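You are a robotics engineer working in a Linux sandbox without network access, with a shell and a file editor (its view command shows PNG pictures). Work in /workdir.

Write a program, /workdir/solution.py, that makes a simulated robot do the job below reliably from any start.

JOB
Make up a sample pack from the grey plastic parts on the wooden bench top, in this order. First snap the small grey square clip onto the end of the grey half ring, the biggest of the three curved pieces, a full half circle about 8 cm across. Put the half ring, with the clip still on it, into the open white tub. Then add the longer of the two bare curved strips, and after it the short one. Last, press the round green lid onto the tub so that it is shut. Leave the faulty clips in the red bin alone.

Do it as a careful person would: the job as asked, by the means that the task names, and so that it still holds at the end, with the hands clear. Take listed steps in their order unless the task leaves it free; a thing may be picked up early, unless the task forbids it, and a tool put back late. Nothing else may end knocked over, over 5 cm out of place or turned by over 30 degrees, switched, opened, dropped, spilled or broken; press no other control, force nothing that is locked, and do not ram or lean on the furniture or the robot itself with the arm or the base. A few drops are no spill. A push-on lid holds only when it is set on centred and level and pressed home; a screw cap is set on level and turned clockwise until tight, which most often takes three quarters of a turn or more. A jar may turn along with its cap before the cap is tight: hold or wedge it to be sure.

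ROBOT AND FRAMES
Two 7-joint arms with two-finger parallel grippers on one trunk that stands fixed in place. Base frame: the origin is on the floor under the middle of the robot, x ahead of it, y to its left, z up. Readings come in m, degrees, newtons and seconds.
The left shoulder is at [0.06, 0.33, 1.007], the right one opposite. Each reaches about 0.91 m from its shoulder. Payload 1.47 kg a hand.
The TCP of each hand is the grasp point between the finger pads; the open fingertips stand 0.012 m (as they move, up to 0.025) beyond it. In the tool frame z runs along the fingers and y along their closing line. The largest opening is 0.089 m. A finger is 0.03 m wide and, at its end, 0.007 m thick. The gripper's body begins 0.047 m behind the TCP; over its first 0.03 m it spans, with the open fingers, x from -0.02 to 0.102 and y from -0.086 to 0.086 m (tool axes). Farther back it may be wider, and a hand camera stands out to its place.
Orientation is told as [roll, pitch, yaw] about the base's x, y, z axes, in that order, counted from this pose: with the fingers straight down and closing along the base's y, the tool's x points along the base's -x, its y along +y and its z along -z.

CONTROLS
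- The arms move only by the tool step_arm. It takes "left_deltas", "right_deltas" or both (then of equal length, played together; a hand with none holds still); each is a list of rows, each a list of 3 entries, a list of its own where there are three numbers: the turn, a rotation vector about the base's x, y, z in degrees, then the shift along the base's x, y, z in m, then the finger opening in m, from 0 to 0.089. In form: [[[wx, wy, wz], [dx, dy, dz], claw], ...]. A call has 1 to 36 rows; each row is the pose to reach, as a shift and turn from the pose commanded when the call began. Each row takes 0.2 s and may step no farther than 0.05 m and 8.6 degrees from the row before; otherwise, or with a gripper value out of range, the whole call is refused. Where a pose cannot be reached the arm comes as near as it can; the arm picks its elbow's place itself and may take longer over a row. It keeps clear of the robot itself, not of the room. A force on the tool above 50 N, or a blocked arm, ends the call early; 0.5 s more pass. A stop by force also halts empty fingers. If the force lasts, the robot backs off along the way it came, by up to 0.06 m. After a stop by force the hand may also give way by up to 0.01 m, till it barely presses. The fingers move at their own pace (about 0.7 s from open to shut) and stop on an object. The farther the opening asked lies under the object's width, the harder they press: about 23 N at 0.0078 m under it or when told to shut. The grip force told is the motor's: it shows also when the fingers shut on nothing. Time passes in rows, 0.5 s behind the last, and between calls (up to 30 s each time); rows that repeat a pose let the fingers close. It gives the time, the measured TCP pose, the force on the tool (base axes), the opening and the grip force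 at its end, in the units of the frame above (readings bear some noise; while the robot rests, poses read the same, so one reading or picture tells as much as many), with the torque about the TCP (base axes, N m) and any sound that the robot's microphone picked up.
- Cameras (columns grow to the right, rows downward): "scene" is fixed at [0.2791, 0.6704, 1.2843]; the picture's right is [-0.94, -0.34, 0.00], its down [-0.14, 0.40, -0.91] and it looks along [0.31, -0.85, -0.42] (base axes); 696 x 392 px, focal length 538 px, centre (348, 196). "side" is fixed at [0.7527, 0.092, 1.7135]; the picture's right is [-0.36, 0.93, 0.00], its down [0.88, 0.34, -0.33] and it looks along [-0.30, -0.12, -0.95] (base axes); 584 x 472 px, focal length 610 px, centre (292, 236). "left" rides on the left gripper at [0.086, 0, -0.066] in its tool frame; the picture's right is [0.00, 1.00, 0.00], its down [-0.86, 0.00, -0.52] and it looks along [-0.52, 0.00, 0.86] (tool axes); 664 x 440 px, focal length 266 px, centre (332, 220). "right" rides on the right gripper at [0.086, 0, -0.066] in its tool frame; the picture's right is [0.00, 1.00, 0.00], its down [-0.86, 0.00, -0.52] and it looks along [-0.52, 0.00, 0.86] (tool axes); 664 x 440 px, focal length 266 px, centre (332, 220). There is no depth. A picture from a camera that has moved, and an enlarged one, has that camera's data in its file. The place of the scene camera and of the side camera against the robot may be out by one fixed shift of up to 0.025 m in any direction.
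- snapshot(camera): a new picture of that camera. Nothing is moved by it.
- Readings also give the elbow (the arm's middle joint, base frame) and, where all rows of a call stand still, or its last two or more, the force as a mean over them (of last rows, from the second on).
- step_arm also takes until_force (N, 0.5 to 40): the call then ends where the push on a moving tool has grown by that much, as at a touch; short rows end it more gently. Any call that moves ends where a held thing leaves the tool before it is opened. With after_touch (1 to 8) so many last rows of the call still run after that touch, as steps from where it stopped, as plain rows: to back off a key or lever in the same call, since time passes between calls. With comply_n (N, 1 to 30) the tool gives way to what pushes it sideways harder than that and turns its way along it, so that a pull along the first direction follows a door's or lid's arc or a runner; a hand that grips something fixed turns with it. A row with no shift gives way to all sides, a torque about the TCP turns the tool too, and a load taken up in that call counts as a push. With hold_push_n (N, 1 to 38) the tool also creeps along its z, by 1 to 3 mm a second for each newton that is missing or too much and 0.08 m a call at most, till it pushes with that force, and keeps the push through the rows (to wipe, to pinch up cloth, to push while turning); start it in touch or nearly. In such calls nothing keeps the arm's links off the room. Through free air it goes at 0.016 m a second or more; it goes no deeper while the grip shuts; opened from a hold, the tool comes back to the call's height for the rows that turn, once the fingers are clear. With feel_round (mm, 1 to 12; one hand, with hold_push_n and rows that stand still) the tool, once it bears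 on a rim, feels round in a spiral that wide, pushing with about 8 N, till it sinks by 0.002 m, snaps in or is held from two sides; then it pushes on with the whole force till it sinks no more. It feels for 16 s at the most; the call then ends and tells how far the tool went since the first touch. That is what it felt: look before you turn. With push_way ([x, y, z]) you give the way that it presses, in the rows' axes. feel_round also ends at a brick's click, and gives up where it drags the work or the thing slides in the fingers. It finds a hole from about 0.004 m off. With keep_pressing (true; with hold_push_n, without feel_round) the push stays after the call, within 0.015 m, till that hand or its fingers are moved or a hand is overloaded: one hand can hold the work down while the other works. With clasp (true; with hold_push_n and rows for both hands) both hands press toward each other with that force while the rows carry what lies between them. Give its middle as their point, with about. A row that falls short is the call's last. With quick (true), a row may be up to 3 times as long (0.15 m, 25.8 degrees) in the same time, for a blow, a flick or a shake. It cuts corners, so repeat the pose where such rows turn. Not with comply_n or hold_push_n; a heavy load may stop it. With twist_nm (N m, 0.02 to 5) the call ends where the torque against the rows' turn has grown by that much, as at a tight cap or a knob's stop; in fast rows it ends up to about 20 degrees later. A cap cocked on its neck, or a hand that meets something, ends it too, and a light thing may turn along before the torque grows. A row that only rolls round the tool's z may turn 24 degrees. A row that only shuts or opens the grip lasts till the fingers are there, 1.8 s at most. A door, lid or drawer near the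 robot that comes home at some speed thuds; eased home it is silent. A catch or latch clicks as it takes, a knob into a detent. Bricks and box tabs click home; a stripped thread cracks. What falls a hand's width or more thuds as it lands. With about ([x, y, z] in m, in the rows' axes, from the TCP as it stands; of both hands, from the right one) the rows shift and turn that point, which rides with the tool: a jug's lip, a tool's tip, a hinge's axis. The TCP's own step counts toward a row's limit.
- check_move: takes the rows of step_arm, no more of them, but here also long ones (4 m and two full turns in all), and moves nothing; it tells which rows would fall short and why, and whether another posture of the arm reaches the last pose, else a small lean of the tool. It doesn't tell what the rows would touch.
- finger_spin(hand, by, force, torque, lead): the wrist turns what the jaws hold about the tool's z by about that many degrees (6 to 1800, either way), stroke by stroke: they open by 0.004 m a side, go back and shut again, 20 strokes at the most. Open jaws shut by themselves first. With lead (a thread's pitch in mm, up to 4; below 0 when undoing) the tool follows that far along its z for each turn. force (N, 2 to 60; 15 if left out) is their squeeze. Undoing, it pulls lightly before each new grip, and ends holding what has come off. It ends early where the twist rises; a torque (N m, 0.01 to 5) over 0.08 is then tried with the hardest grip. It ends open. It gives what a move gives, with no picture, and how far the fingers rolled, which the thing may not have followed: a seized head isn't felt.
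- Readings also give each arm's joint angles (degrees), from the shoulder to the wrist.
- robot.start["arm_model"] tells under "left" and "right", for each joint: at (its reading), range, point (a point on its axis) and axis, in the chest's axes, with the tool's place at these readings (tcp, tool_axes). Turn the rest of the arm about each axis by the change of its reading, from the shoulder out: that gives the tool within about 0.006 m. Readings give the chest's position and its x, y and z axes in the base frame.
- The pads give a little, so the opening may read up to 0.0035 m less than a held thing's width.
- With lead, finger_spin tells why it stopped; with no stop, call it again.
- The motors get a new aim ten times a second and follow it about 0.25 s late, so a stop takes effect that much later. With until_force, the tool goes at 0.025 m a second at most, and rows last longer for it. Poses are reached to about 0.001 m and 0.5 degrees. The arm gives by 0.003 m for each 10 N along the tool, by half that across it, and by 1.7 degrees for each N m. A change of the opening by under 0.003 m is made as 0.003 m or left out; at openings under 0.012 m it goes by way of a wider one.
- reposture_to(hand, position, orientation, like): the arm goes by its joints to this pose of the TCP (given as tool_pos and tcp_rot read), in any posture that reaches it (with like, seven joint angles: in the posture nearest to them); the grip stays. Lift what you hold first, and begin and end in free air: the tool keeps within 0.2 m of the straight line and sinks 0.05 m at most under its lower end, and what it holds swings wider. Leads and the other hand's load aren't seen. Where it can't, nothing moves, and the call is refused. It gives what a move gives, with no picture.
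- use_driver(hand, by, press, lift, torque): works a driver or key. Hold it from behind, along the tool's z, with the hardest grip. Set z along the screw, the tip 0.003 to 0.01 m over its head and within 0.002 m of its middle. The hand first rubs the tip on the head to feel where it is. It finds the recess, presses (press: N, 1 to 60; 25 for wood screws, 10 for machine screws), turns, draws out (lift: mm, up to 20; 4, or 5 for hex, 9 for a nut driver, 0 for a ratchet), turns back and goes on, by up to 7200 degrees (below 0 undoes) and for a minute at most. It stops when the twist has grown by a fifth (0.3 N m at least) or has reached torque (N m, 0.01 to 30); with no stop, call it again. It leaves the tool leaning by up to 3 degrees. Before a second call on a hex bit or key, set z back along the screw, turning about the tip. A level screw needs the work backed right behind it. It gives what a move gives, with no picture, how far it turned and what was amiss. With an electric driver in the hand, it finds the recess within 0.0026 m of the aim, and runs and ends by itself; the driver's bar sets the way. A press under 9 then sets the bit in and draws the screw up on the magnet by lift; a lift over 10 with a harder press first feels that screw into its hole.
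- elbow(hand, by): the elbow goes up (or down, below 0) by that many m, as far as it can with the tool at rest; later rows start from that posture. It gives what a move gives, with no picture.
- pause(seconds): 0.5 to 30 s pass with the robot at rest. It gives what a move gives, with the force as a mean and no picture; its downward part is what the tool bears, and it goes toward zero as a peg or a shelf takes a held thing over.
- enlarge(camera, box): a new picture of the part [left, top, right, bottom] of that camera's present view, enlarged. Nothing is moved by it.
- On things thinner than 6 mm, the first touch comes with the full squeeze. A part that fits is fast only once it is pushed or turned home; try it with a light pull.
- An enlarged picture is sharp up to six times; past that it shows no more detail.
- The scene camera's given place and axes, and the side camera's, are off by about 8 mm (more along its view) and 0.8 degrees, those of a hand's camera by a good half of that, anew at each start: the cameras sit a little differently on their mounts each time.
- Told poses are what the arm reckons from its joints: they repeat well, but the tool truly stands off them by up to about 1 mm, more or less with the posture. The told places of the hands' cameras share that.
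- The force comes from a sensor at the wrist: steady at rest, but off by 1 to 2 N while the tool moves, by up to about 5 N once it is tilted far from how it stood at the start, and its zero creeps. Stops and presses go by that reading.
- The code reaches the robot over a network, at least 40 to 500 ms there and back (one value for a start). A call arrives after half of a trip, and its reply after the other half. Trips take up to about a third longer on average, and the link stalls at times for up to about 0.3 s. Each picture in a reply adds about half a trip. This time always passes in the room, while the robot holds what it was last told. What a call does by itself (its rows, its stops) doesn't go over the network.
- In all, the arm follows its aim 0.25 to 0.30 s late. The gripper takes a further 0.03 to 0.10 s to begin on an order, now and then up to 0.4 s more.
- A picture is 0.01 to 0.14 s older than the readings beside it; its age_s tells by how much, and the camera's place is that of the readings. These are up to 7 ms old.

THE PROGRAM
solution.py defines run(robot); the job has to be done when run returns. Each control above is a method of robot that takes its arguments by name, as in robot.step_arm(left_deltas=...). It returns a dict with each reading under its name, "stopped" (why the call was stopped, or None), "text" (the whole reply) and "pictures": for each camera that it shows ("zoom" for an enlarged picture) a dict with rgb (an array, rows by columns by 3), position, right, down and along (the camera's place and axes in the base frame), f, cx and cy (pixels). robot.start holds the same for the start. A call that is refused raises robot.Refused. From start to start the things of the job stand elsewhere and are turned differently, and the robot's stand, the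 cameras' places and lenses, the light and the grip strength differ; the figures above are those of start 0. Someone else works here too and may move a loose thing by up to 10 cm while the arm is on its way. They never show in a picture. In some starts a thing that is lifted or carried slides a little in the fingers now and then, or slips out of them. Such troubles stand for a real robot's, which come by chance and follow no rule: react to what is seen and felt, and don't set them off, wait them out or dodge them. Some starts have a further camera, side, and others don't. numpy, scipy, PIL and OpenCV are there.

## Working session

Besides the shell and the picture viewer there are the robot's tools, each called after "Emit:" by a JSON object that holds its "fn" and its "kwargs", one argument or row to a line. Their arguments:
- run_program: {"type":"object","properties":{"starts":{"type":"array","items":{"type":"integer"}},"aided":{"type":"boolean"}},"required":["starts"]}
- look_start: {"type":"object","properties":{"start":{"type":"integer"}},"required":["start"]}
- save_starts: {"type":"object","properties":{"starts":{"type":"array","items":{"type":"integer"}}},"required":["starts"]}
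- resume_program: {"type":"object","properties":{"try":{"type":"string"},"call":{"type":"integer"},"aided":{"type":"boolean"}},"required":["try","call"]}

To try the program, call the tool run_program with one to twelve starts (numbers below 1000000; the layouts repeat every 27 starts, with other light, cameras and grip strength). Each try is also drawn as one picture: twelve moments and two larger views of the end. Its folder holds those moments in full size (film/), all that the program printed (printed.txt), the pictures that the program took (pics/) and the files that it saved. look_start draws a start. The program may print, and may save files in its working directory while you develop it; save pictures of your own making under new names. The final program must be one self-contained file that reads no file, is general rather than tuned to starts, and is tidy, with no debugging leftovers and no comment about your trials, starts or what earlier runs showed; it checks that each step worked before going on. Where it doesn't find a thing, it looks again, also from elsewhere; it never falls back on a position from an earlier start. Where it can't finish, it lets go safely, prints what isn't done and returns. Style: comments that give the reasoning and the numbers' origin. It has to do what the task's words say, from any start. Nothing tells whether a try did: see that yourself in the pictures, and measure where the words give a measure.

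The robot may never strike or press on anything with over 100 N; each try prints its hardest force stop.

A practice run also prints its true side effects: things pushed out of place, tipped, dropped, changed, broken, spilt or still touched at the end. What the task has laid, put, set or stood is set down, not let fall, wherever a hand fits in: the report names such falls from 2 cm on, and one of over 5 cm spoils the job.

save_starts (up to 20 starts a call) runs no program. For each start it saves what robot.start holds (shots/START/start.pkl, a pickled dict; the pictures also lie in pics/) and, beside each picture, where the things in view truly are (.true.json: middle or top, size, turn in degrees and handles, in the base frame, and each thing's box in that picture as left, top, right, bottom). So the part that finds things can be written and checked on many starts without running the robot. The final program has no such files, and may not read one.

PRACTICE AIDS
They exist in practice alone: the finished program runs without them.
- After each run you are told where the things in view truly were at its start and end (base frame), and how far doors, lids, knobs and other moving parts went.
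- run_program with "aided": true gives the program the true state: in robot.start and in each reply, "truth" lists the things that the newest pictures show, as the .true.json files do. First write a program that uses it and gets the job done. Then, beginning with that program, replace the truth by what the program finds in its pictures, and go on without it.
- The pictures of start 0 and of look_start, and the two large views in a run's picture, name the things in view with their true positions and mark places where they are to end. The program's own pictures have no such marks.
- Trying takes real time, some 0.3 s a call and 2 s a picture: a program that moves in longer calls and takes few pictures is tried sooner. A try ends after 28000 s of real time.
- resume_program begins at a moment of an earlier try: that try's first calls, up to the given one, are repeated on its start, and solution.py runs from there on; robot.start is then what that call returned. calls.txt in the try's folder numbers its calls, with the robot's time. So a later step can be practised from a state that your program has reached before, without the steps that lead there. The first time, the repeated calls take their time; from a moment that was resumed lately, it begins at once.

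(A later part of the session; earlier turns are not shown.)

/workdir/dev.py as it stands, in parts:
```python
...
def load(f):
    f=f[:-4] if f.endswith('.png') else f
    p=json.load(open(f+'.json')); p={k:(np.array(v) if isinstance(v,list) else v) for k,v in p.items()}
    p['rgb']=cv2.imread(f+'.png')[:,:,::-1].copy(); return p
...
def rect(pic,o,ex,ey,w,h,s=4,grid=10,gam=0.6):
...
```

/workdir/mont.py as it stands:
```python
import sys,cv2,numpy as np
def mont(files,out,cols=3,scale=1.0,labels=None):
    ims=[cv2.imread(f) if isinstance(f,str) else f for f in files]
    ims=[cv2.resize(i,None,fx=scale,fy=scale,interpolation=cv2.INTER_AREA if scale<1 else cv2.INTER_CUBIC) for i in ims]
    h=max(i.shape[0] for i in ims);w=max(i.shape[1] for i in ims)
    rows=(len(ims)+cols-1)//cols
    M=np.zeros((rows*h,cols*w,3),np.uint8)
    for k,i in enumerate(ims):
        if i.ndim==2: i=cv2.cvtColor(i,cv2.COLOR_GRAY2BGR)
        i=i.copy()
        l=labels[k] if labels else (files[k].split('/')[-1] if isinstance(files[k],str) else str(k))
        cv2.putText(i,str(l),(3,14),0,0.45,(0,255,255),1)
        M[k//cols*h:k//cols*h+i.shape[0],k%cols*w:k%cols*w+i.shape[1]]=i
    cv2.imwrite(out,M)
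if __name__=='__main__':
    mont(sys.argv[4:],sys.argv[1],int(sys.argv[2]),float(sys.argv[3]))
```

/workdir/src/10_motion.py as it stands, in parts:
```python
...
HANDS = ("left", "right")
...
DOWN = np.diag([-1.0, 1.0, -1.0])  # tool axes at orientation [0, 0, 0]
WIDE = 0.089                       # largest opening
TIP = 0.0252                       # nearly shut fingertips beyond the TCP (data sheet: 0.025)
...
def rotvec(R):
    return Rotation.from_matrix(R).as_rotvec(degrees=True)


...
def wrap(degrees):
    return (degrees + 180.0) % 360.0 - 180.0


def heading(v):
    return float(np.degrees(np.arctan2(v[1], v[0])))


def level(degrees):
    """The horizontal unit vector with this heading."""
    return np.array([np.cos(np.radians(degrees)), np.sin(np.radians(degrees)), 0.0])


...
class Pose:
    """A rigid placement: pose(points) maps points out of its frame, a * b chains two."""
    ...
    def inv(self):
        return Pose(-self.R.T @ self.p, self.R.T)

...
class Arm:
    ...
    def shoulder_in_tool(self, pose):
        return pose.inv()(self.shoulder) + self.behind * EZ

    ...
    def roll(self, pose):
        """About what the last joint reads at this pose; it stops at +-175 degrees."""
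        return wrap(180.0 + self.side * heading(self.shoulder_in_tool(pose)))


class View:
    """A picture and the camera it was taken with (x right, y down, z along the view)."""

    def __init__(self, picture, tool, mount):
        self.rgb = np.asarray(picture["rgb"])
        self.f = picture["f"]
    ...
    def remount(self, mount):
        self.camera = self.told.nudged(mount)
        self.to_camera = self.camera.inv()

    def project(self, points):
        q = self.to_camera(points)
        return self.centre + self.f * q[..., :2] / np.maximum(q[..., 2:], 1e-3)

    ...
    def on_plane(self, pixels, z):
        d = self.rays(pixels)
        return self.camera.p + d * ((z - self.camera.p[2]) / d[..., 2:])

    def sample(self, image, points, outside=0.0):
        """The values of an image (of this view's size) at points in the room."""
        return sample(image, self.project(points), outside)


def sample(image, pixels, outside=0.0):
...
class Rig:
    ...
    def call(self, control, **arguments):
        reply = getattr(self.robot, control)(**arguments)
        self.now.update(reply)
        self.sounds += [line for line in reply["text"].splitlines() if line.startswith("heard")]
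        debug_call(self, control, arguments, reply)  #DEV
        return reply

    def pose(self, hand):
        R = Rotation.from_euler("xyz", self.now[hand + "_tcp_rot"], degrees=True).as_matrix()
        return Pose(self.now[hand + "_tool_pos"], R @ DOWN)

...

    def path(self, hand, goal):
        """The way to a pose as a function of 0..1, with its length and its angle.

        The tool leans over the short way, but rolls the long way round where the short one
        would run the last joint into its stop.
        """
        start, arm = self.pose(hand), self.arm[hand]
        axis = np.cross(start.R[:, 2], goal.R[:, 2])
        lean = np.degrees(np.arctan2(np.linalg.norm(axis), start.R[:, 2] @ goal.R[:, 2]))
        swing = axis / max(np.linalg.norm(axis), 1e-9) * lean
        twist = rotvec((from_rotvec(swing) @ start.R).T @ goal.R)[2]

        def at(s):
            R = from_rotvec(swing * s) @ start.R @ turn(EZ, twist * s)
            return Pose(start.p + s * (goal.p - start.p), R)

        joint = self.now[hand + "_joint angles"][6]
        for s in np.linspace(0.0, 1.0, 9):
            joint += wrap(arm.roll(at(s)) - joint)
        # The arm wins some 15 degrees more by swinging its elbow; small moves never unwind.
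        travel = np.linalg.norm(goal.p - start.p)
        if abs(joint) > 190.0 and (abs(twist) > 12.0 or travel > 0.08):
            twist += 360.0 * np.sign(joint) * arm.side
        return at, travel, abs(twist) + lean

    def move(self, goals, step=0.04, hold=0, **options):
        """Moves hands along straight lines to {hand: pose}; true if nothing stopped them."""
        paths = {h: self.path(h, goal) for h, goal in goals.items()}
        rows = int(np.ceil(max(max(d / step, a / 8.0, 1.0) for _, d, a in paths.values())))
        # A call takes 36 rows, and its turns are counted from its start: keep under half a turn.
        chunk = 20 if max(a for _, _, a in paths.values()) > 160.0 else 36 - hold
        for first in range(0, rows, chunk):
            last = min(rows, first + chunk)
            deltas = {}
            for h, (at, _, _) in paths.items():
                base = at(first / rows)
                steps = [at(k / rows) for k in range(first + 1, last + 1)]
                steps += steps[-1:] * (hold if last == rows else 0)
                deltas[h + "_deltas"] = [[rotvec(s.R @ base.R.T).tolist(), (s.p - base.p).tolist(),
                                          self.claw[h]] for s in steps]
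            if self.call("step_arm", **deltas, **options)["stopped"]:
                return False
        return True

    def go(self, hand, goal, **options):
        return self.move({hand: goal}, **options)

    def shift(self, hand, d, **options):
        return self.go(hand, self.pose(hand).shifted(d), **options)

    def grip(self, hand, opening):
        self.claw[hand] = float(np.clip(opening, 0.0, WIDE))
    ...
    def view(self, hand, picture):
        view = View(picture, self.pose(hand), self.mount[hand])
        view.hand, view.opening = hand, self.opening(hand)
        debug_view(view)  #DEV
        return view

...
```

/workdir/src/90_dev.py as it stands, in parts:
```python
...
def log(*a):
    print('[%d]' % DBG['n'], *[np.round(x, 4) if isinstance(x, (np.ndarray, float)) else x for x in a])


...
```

View /workdir/v/a.png

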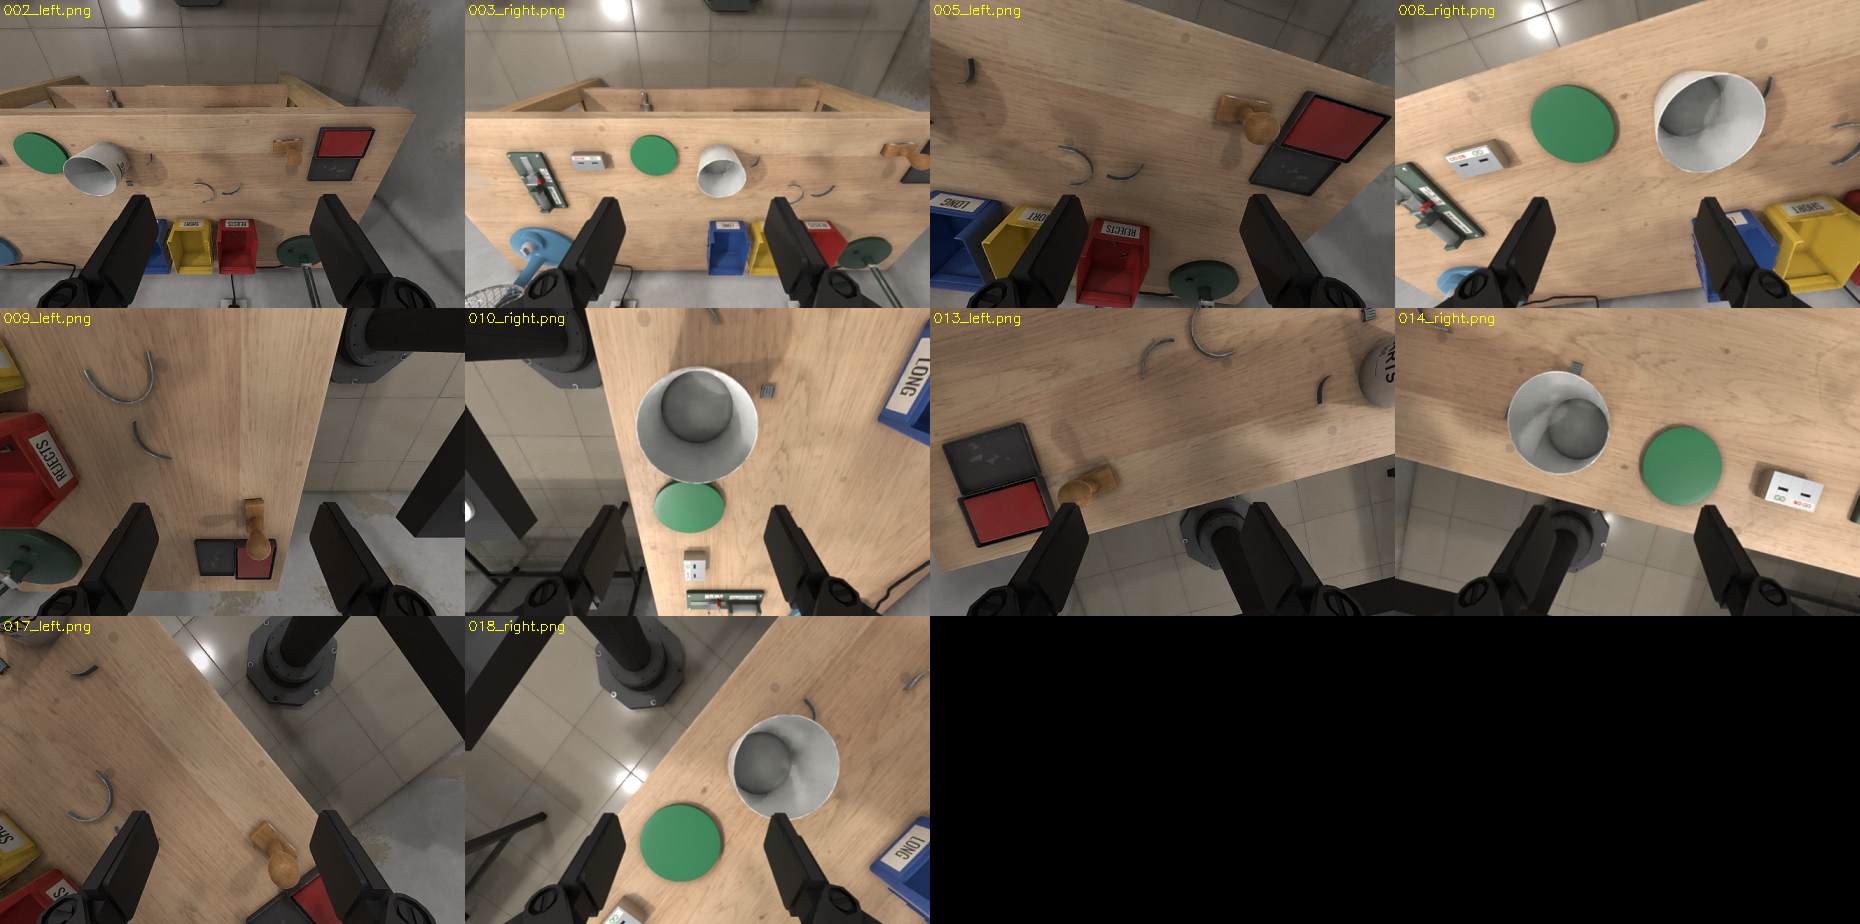

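```bash
cd /workdir; python3 - <<'E'
import re
s=open('src/10_motion.py').read()
a=s.index('    def path(self, hand, goal):'); b=s.index('    def go(self, hand')
s=s[:a]+'''    def move(self, goals, step=0.04, hold=0, **options):
        """Moves hands along straight lines to {hand: pose}; true if nothing stopped them."""
        ways = {h: (rotvec(goal.R @ self.pose(h).R.T), goal.p - self.pose(h).p)
                for h, goal in goals.items()}
        rows = int(np.ceil(max(max(np.linalg.norm(d) / step, np.linalg.norm(w) / 8.0, 1.0)
                               for w, d in ways.values())))
        for first in range(0, rows, 36 - hold):  # a call takes 36 rows
            shares = [k / rows for k in range(1, min(36 - hold, rows - first) + 1)]
            shares += shares[-1:] * (hold if first + len(shares) == rows else 0)
            deltas = {h + "_deltas": [[(w * s).tolist(), (d * s).tolist(), self.claw[h]]
                                      for s in shares] for h, (w, d) in ways.items()}
            if self.call("step_arm", **deltas, **options)["stopped"]:
                return False
        return True

    def swing(self, hand, goal):
        """Goes through free air by the joints, ending with the elbow up and the wrist unwound."""
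        angles = Rotation.from_matrix(goal.R @ DOWN).as_euler("xyz", degrees=True)
        try:
            self.call("reposture_to", hand=hand, position=goal.p.tolist(),
                      orientation=angles.tolist(), like=self.arm[hand].posture(goal))
        except self.robot.Refused as refusal:
            log('refused', refusal)  #DEV
            self.go(hand, goal)

'''+s[b:]
s=s.replace('''        return wrap(180.0 + self.side * heading(self.shoulder_in_tool(pose)))
''','''        return wrap(180.0 + self.side * heading(self.shoulder_in_tool(pose)))

    def posture(self, pose):
        """Joint angles that say "elbow up, arm toward its wrist, last joint within its range"."""
        wrist = pose.p - self.behind * pose.R[:, 2]
        return [-self.side * heading(wrist - self.shoulder), 25.0, 0.0, 90.0, 0.0, 60.0,
                float(np.clip(self.roll(pose), -160.0, 160.0))]
''')
open('src/10_motion.py','w').write(s)
E
cat > src/20_bench.py <<'E'


# ---------------------------------------------------------------- the bench and the cameras

def hand_boxes(opening):
    """The gripper as boxes (low corner, high corner) in its tool frame, measured in pictures."""
    gap, out = opening / 2.0, TIP - 0.012 * (opening / WIDE) ** 3  # open fingers stand further back
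    boxes = [((-0.026, -0.053, -0.155), (0.026, 0.053, -0.048)),   # body
             ((0.070, -0.016, -0.102), (0.110, 0.016, -0.064))]    # camera
    for x, y0, y1, z0, z1 in ((0.016, 0.0, 0.0065, 0.0, 0.041),    # pad
                              (0.009, 0.0, 0.013, 0.009, 0.044),   # its carrier
                              (0.014, 0.0, 0.020, 0.044, 0.050),   # links, widening upward
                              (0.014, 0.0, 0.028, 0.050, 0.057),
                              (0.007, 0.0, 0.040, 0.057, 0.060),
                              (0.007, 0.0, 0.052, 0.060, 0.075)):
        y1 = min(gap + y1, 0.086)
        boxes += [((-x, gap + y0, out - z1), (x, y1, out - z0)),
                  ((-x, -y1, out - z1), (x, -gap - y0, out - z0))]
    return boxes


def corners(box):
    return np.array([[box[i][0], box[j][1], box[k][2]] for i in (0, 1) for j in (0, 1) for k in (0, 1)])


def fill_hull(mask, pixels):
    hull = cv2.convexHull(np.clip(pixels, -5000, 5000).astype(np.float32))
    cv2.fillConvexPoly(mask, np.round(hull * 16).astype(np.int32), 1, shift=4)


def past_fingers(view, margin=0.004):
    """1 where the view is not covered by the hand's own fingers."""
    mask = np.zeros(view.rgb.shape[:2], np.uint8)
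    for low, high in hand_boxes(view.opening)[2:]:
        fill_hull(mask, view.project(view.tool(corners((np.add(low, -margin), np.add(high, margin))))))
    return 1.0 - mask.astype(np.float32)


def shades(view):
    """Brightness, red against blue, and green against both, as logarithms.

    A shadow or the exposure moves only the first, and a colour cast only adds a constant.
    """
    if not hasattr(view, "shades"):
        r, g, b = cv2.split(np.log(cv2.GaussianBlur(view.rgb.astype(np.float32), (0, 0), 0.6) + 6.0))
        view.shades = cv2.merge([(r + g + b) / 3.0, r - b, g - (r + b) / 2.0])
    return view.shades


class Grid:
    """A raster on a level plane: rows run along x, columns along y."""

    def __init__(self, low, high, cell):
        self.low, self.cell = np.array(low[:2], float), cell
        self.shape = tuple(np.round((np.array(high[:2]) - self.low) / cell).astype(int))

    def points(self, z):
        i, j = np.indices(self.shape)
        return np.dstack([self.low[0] + i * self.cell, self.low[1] + j * self.cell,
                          np.full(self.shape, z)])

    def point(self, index, z):
        return np.append(self.low + np.asarray(index) * self.cell, z)

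    def pixels(self, points):
        """Column and row, as OpenCV wants them."""
        return ((np.asarray(points)[..., :2] - self.low) / self.cell)[..., ::-1]


AHEAD = ((0.35, -0.60), (1.05, 0.60))  # what the two arms can reach in front of the robot


def wood_colour(views):
    """The commonest warm colour in these views: the bench top's, under this light and camera."""
    colours = np.concatenate([shades(v)[::3, ::3].reshape(-1, 3) for v in views])
    colours = colours[(colours[:, 0] > np.percentile(colours[:, 0], 40)), 1:]
    counts, warm, green = np.histogram2d(*colours.T, bins=(55, 30), range=((0.1, 1.2), (-0.3, 0.3)))
    counts = cv2.GaussianBlur(counts, (0, 0), 1.5) * np.clip(warm[:-1, None] / 0.4, 0.0, 1.0) ** 3
    i, j = np.unravel_index(counts.argmax(), counts.shape)
    return np.array([warm[i], green[j]]) + 0.01


def woodness(view, wood):
    """1 where the view shows bare wood, lit or shaded."""
    off = cv2.GaussianBlur(shades(view), (0, 0), 0.8)[..., 1:] - wood
    return ((np.abs(off[..., 0]) < 0.13) & (np.abs(off[..., 1]) < 0.08)) * past_fingers(view)


def grain(view, wood, points, blur):
    """The wood's grain as seen on a plane, evened out in brightness, and where it is seen."""
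    bare = view.sample(woodness(view, wood), points) > 0.99
    light = view.sample(shades(view), points)[..., 0]
    weight = bare.astype(np.float32)

    def smooth(sigma):
        return cv2.GaussianBlur(light * weight, (0, 0), sigma) / (
            cv2.GaussianBlur(weight, (0, 0), sigma) + 1e-4)

    # Clipping keeps the edges of the arms' moving shadows from outweighing the grain.
    return np.clip(smooth(blur) - smooth(4.0 * blur), -0.03, 0.03) * weight, bare


def rough_height(views, wood):
    """The height at which the two hands' pictures agree on where there is wood."""
    grid = Grid(*AHEAD, 0.005)
    layers = [(woodness(v, wood[v.hand]), past_fingers(v)) for v in views]
    heights, scores = np.arange(0.60, 1.0, 0.003), []
    for z in heights:
        points = grid.points(z)
        (a, seen_a), (b, seen_b) = [[v.sample(m, points) for m in pair] for v, pair in zip(views, layers)]
        both = (seen_a > 0.99) & (seen_b > 0.99)
        a, b = [m - cv2.GaussianBlur(m, (0, 0), 4.0) for m in (a, b)]
        scores.append(np.sum(a * b * both) / (np.sqrt(np.sum(a * a * both) * np.sum(b * b * both)) + 1e-6))
    return float(heights[np.argmax(scores)])


def grain_matches(views, wood, z, search):
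    """Patches of grain found in two views each: (first view, second view, pixels, pixels)."""
    grid, half = Grid(*AHEAD, 0.001), 20
    points = grid.points(z)
    flat = [grain(v, wood[v.hand], points, 1.0) for v in views]
    matches = []
    for a in range(len(views)):
        for b in range(a):
            share = cv2.blur((flat[a][1] & flat[b][1]).astype(np.float32), (2 * half + 1,) * 2)
            here, there, reach = [], [], half + search
            for i in range(reach, grid.shape[0] - reach, 30):
                for j in range(reach, grid.shape[1] - reach, 30):
                    if share[i, j] < 0.9:
                        continue
                    score = cv2.matchTemplate(flat[b][0][i - reach:i + reach + 1, j - reach:j + reach + 1],
                                              flat[a][0][i - half:i + half + 1, j - half:j + half + 1],
                                              cv2.TM_CCOEFF_NORMED)
                    m, n = np.unravel_index(score.argmax(), score.shape)
                    if score[m, n] < 0.55 or not (0 < m < 2 * search and 0 < n < 2 * search):
                        continue
                    here.append(points[i, j])
                    there.append(grid.point((i + m - search + crest(score[m - 1:m + 2, n]),
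                                             j + n - search + crest(score[m, n - 1:n + 2])), z))
            if here:
                matches.append((a, b, views[a].project(np.array(here)), views[b].project(np.array(there))))
    return matches


def crest(three):
    """Where a parabola through three values peaks, counted from the middle one."""
    return 0.5 * (three[0] - three[2]) / min(three[0] - 2.0 * three[1] + three[2], -1e-9)


def calibrate(views, wood, z):
    """Finds both cameras' true mounts and the bench's height: all views must show the same grain."""
    x = np.zeros(13)
    for search in (16, 4):
        matches = grain_matches(views, wood, z + x[12] / 1000.0, search)

        def misfit(x):
            for v in views:
                v.remount(x[:6] if v.hand == "left" else x[6:12])
            top = z + x[12] / 1000.0
            # Two arms' poses may disagree by a millimetre, so such pairs count less.
            gaps = [(views[a].on_plane(p, top) - views[b].on_plane(q, top))[:, :2].ravel()
                    * (2500.0 if views[a].hand == views[b].hand else 800.0) for a, b, p, q in matches]
            return np.concatenate(gaps + [x[:12] / np.tile([5.0, 5.0, 5.0, 0.5, 0.5, 0.5], 2)])

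        x = least_squares(misfit, x, loss="soft_l1").x
        x = least_squares(misfit, x, loss="cauchy").x
        r = misfit(x)[:-12]; log('calib', sum(len(m[2]) for m in matches), np.median(np.abs(r)) / 2.5, np.round(x, 2), z + x[12] / 1000)  #DEV
    misfit(x)
    return {"left": x[:6], "right": x[6:12]}, z + x[12] / 1000.0
E
cat > off.py <<'E'
import glob,pickle,sys,time
src=''.join(open(f).read() for f in sorted(glob.glob('/workdir/src/*.py')))
exec(compile(src,'all','exec'))
open('/tmp/all.py','w').write(src)
from mont import mont
def lv(f):
    d=pickle.load(open(f,'rb')); v=View.__new__(View)
    for k,x in d.items():
        if isinstance(x,tuple) and x and x[0]=='pose': x=Pose(x[1],x[2])
        setattr(v,k,x)
    v.rgb=cv2.imdecode(v.rgb,1); return v
def lvs(d): return [lv(f) for f in sorted(glob.glob(d+'/view_*.pkl'))]
np.set_printoptions(suppress=True,linewidth=200)
def g8(a,lo,hi): return np.clip((a-lo)/(hi-lo)*255,0,255).astype(np.uint8)
E
cat > t1.py <<'E'
from off import *
for d in sys.argv[1:]:
    V=lvs(d)[:10]
    t=time.time()
    wood={h:wood_colour([v for v in V if v.hand==h]) for h in HANDS}; print(wood, {h:wood_colour([v for v in V[:2] if v.hand==h]) for h in HANDS})
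    z=rough_height(V[:2],wood); print(z,time.time()-t)
    m,z=calibrate(V[2:],wood,z); print(time.time()-t)
g=Grid(*AHEAD,0.001).points(z)
mont([g8(grain(v,wood[v.hand],g,1.0)[0],-.03,.03) for v in V[2:8]],'v/a.png',3,0.5)
E
python3 t1.py runs/009_start1 runs/009_start10
```

```text
{'left': array([0.41, 0.01]), 'right': array([0.39, 0.03])} {'left': array([0.41, 0.01]), 'right': array([0.39, 0.03])}
0.8220000000000002 0.5832264423370361
[0] calib 1212 0.2292 [-4.45 -2.49  3.19 -0.14 -0.15 -0.28  1.47 -1.53  0.48 -0.18 -0.29  0.16 -1.28] 0.8207
[0] calib 1237 0.2188 [-4.46 -2.4   3.07 -0.12 -0.14 -0.3   1.49 -1.48  0.49 -0.18 -0.3   0.17 -1.25] 0.8207
3.157552480697632
{'left': array([0.41, 0.01]), 'right': array([0.41, 0.01])} {'left': array([0.41, 0.01]), 'right': array([0.41, 0.01])}
0.8190000000000002 0.5605406761169434
[0] calib 884 0.1778 [-0.41  0.04  6.42 -0.37 -0.26  0.18  0.85 -2.58 -3.62  0.21  0.21 -0.16  0.74] 0.8197
[0] calib 930 0.1534 [-0.38 -0.02  6.43 -0.38 -0.26  0.16  1.04 -2.65 -3.6   0.21  0.18 -0.11  0.64] 0.8196
2.8154940605163574
```

View /workdir/v/a.png

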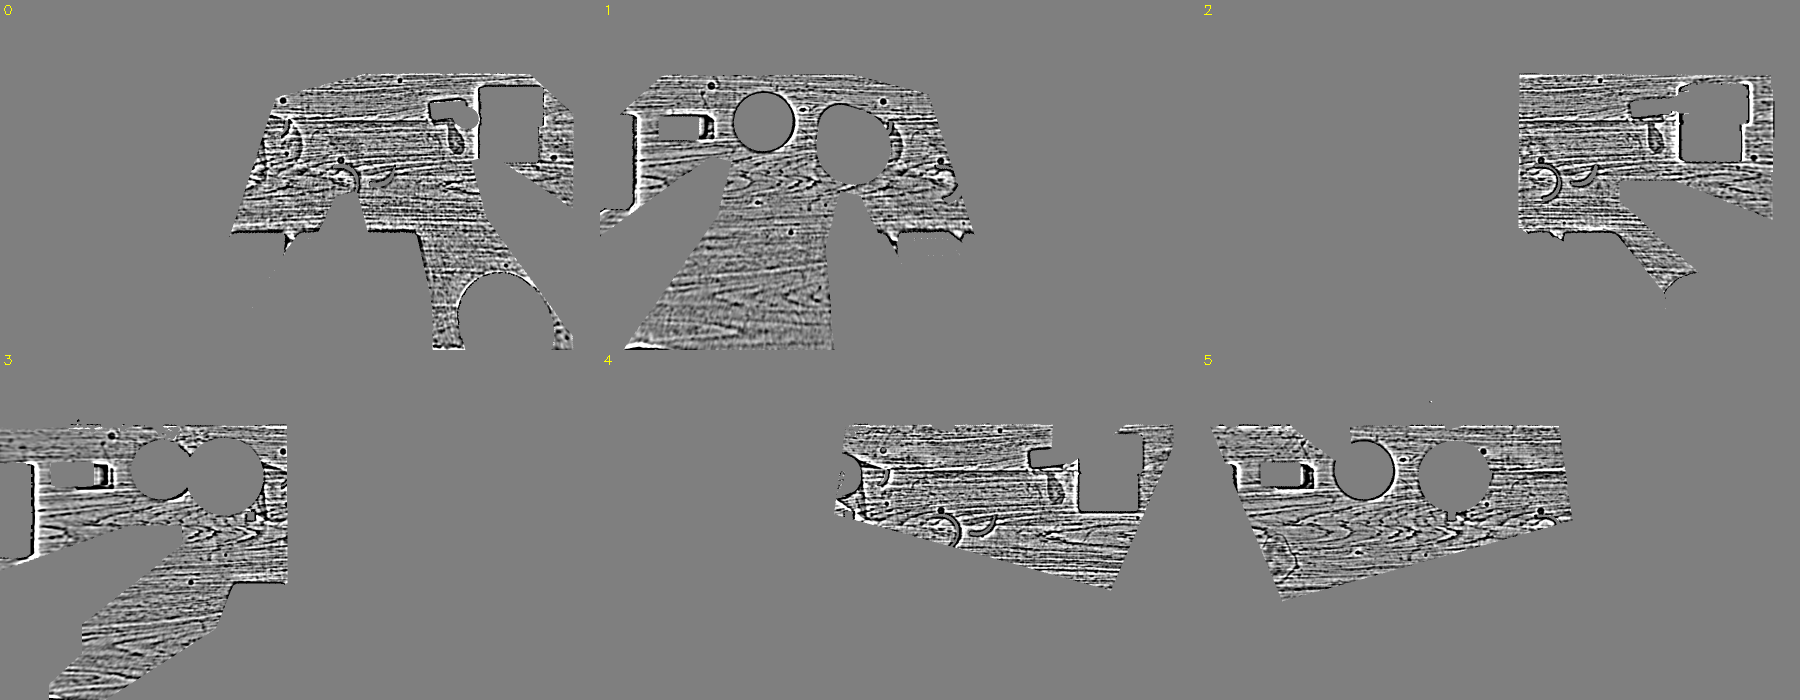

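```bash
cd /workdir; cat >> off.py <<'E'
import dev
M1={'left':np.array([-4.46,-2.4,3.07,-0.12,-0.14,-0.3]),'right':np.array([1.49,-1.48,0.49,-0.18,-0.3,0.17])}
def oldview(f,h):
    v=View(dev.load(f),None,M1[h]); v.hand=h; v.opening=0.089
    v.tool=v.told*Pose([0.086,0,-0.066],Rotation.from_matrix(np.column_stack([[0,1,0],[-0.856,0,-0.517],[-0.517,0,0.856]])).as_matrix()).inv(); return v
E
python3 - <<'E'
from off import *
V=[oldview('runs/004_start1/pics/'+f,h) for f,h in [('006_zoom','right'),('023_zoom','left'),('035_zoom','left')]]+[oldview('runs/003_start1/pics/025_zoom','left')]+lvs('runs/009_start10')[2:4]
mont([g8(shades(v)[...,1],-0.2,0.6) for v in V],'v/a.png',3,0.9)
E
```

```text
(no output)
```

View /workdir/v/a.png

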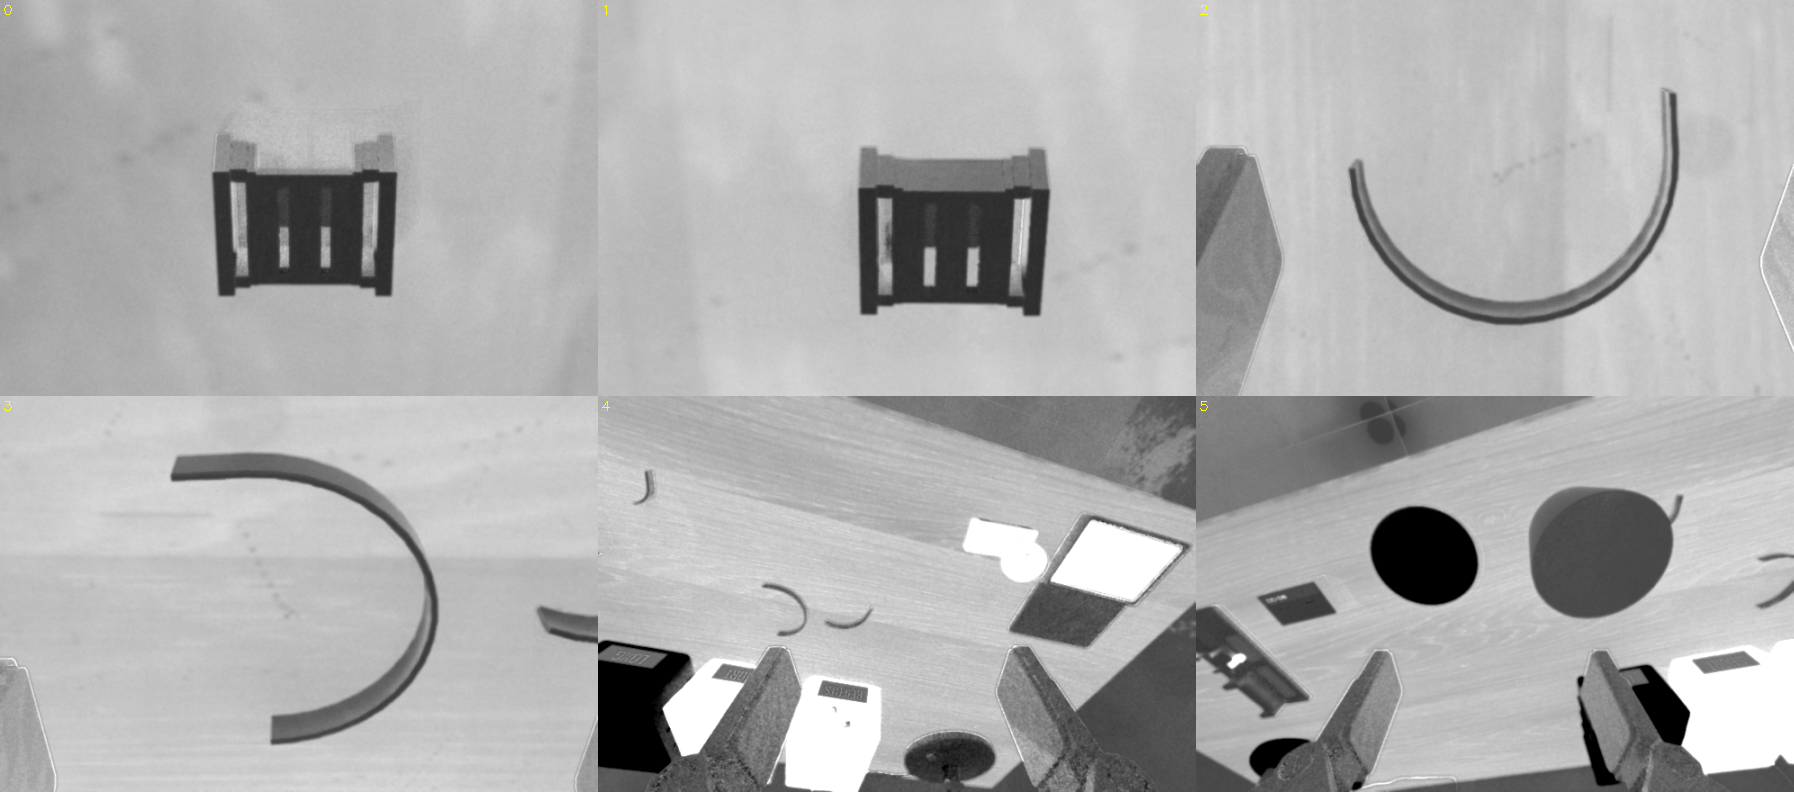

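```bash
cd /workdir; cat > t2.py <<'E'
from off import *
def line(R,arc,tail,n=200):
    a=np.radians(np.linspace(0,arc,n)); t=np.linspace(tail,0,60,endpoint=False)
    return np.r_[np.c_[t,0*t],np.c_[-R*np.sin(a),R*(1-np.cos(a))]]
P4='runs/004_start1/pics/';P3='runs/003_start1/pics/'
ims=[]
for name,f,c,x0 in [('ring',P4+'035_zoom',(0.662,0.145),[628,135,-90,34,1]),('ring',P3+'025_zoom',(0.662,0.145),[628,135,-90,34,1]),('ring',P3+'030_zoom',(0.662,0.145),[628,135,-90,34,1]),('ring',P3+'034_zoom',(0.662,0.145),[628,135,-90,34,1]),('long',P4+'042_zoom',(0.647,0.215),[643,237,165,34,1]),('short',P4+'046_zoom',(0.556,0.021),[552,29,172,20,1])]:
    v=oldview(P4 and f,'left'); g=Grid((c[0]-.045,c[1]-.04),(c[0]+.045,c[1]+.04),0.0001); pts=g.points(0.8207+0.007)
    w=v.sample(shades(v)[...,1].copy(),pts,1.0); m=(w<0.06).astype(np.uint8)
    n,lab,st,_=cv2.connectedComponentsWithStats(m); m=lab==1+st[1:,4].argmax()
    Q=pts[m][:,:2]*1e3
    def loc(x):
        d=Q-x[:2]; t=level(x[2])[:2]; n=np.array([-t[1],t[0]]); return d@t,d@n
    def res(x):
        a,b=loc(x); return np.where(a>0,b,x[3]-np.hypot(a,b-x[3])) if name!='ring' else np.where((a>0)&(b<x[3]),b,x[3]-np.hypot(a,b-x[3]))
    r=least_squares(res,x0[:4]); a,b=loc(r.x); ang=np.degrees(np.arctan2(-a,r.x[3]-b))%360
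    print(name,np.round(r.x,2),'rms',r.fun.std().round(2),'thick',(r.fun.std()*12**.5).round(2),'tail',a[b<10].max().round(2),'arc',ang[ang<250].max().round(1),'bbox',Q.min(0).round(1),Q.max(0).round(1))
    ims.append(g8(w,-.2,.6))
for f,h in [(P4+'016_zoom','right'),(P4+'006_zoom','right'),(P4+'023_zoom','left'),(P3+'004_zoom','right')]:
    v=oldview(f,h); p=dict(dev.load(f)); p.update(position=v.camera.p,right=v.camera.R[:,0],down=v.camera.R[:,1],along=v.camera.R[:,2])
    ims.append(dev.rect(p,[0.63,-0.047,0.8207+0.0043],[0,1,0],[1,0,0],(-12,12),(-10,10),35,1))
mont(ims[6:],'v/a.png',2,1)
E
python3 t2.py
```

```text
ring [629.53 131.31 -87.38  33.5 ] rms 0.29 thick 1.0 tail 12.54 arc 179.1 bbox [629.1 118.8] [696.8 166.9]
ring [629.5  130.46 -86.81  33.74] rms 0.32 thick 1.09 tail 12.3 arc 179.9 bbox [628.9 118.2] [697.4 166.5]
ring [629.45 130.8  -87.42  33.55] rms 0.32 thick 1.12 tail 12.62 arc 179.2 bbox [628.9 118.2] [697.  166.4]
ring [629.47 131.4  -86.9   33.46] rms 0.31 thick 1.06 tail 12.53 arc 180.4 bbox [629.  118.9] [696.9 167.1]
long [642.42 234.72 163.12  33.89] rms 0.33 thick 1.13 tail 12.64 arc 96.6 bbox [630.3 188.7] [667.  238.8]
short [552.46  26.5  172.48  21.96] rms 0.33 thick 1.14 tail 12.46 arc 66.0 bbox [540.1  10.9] [571.   28.6]
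```

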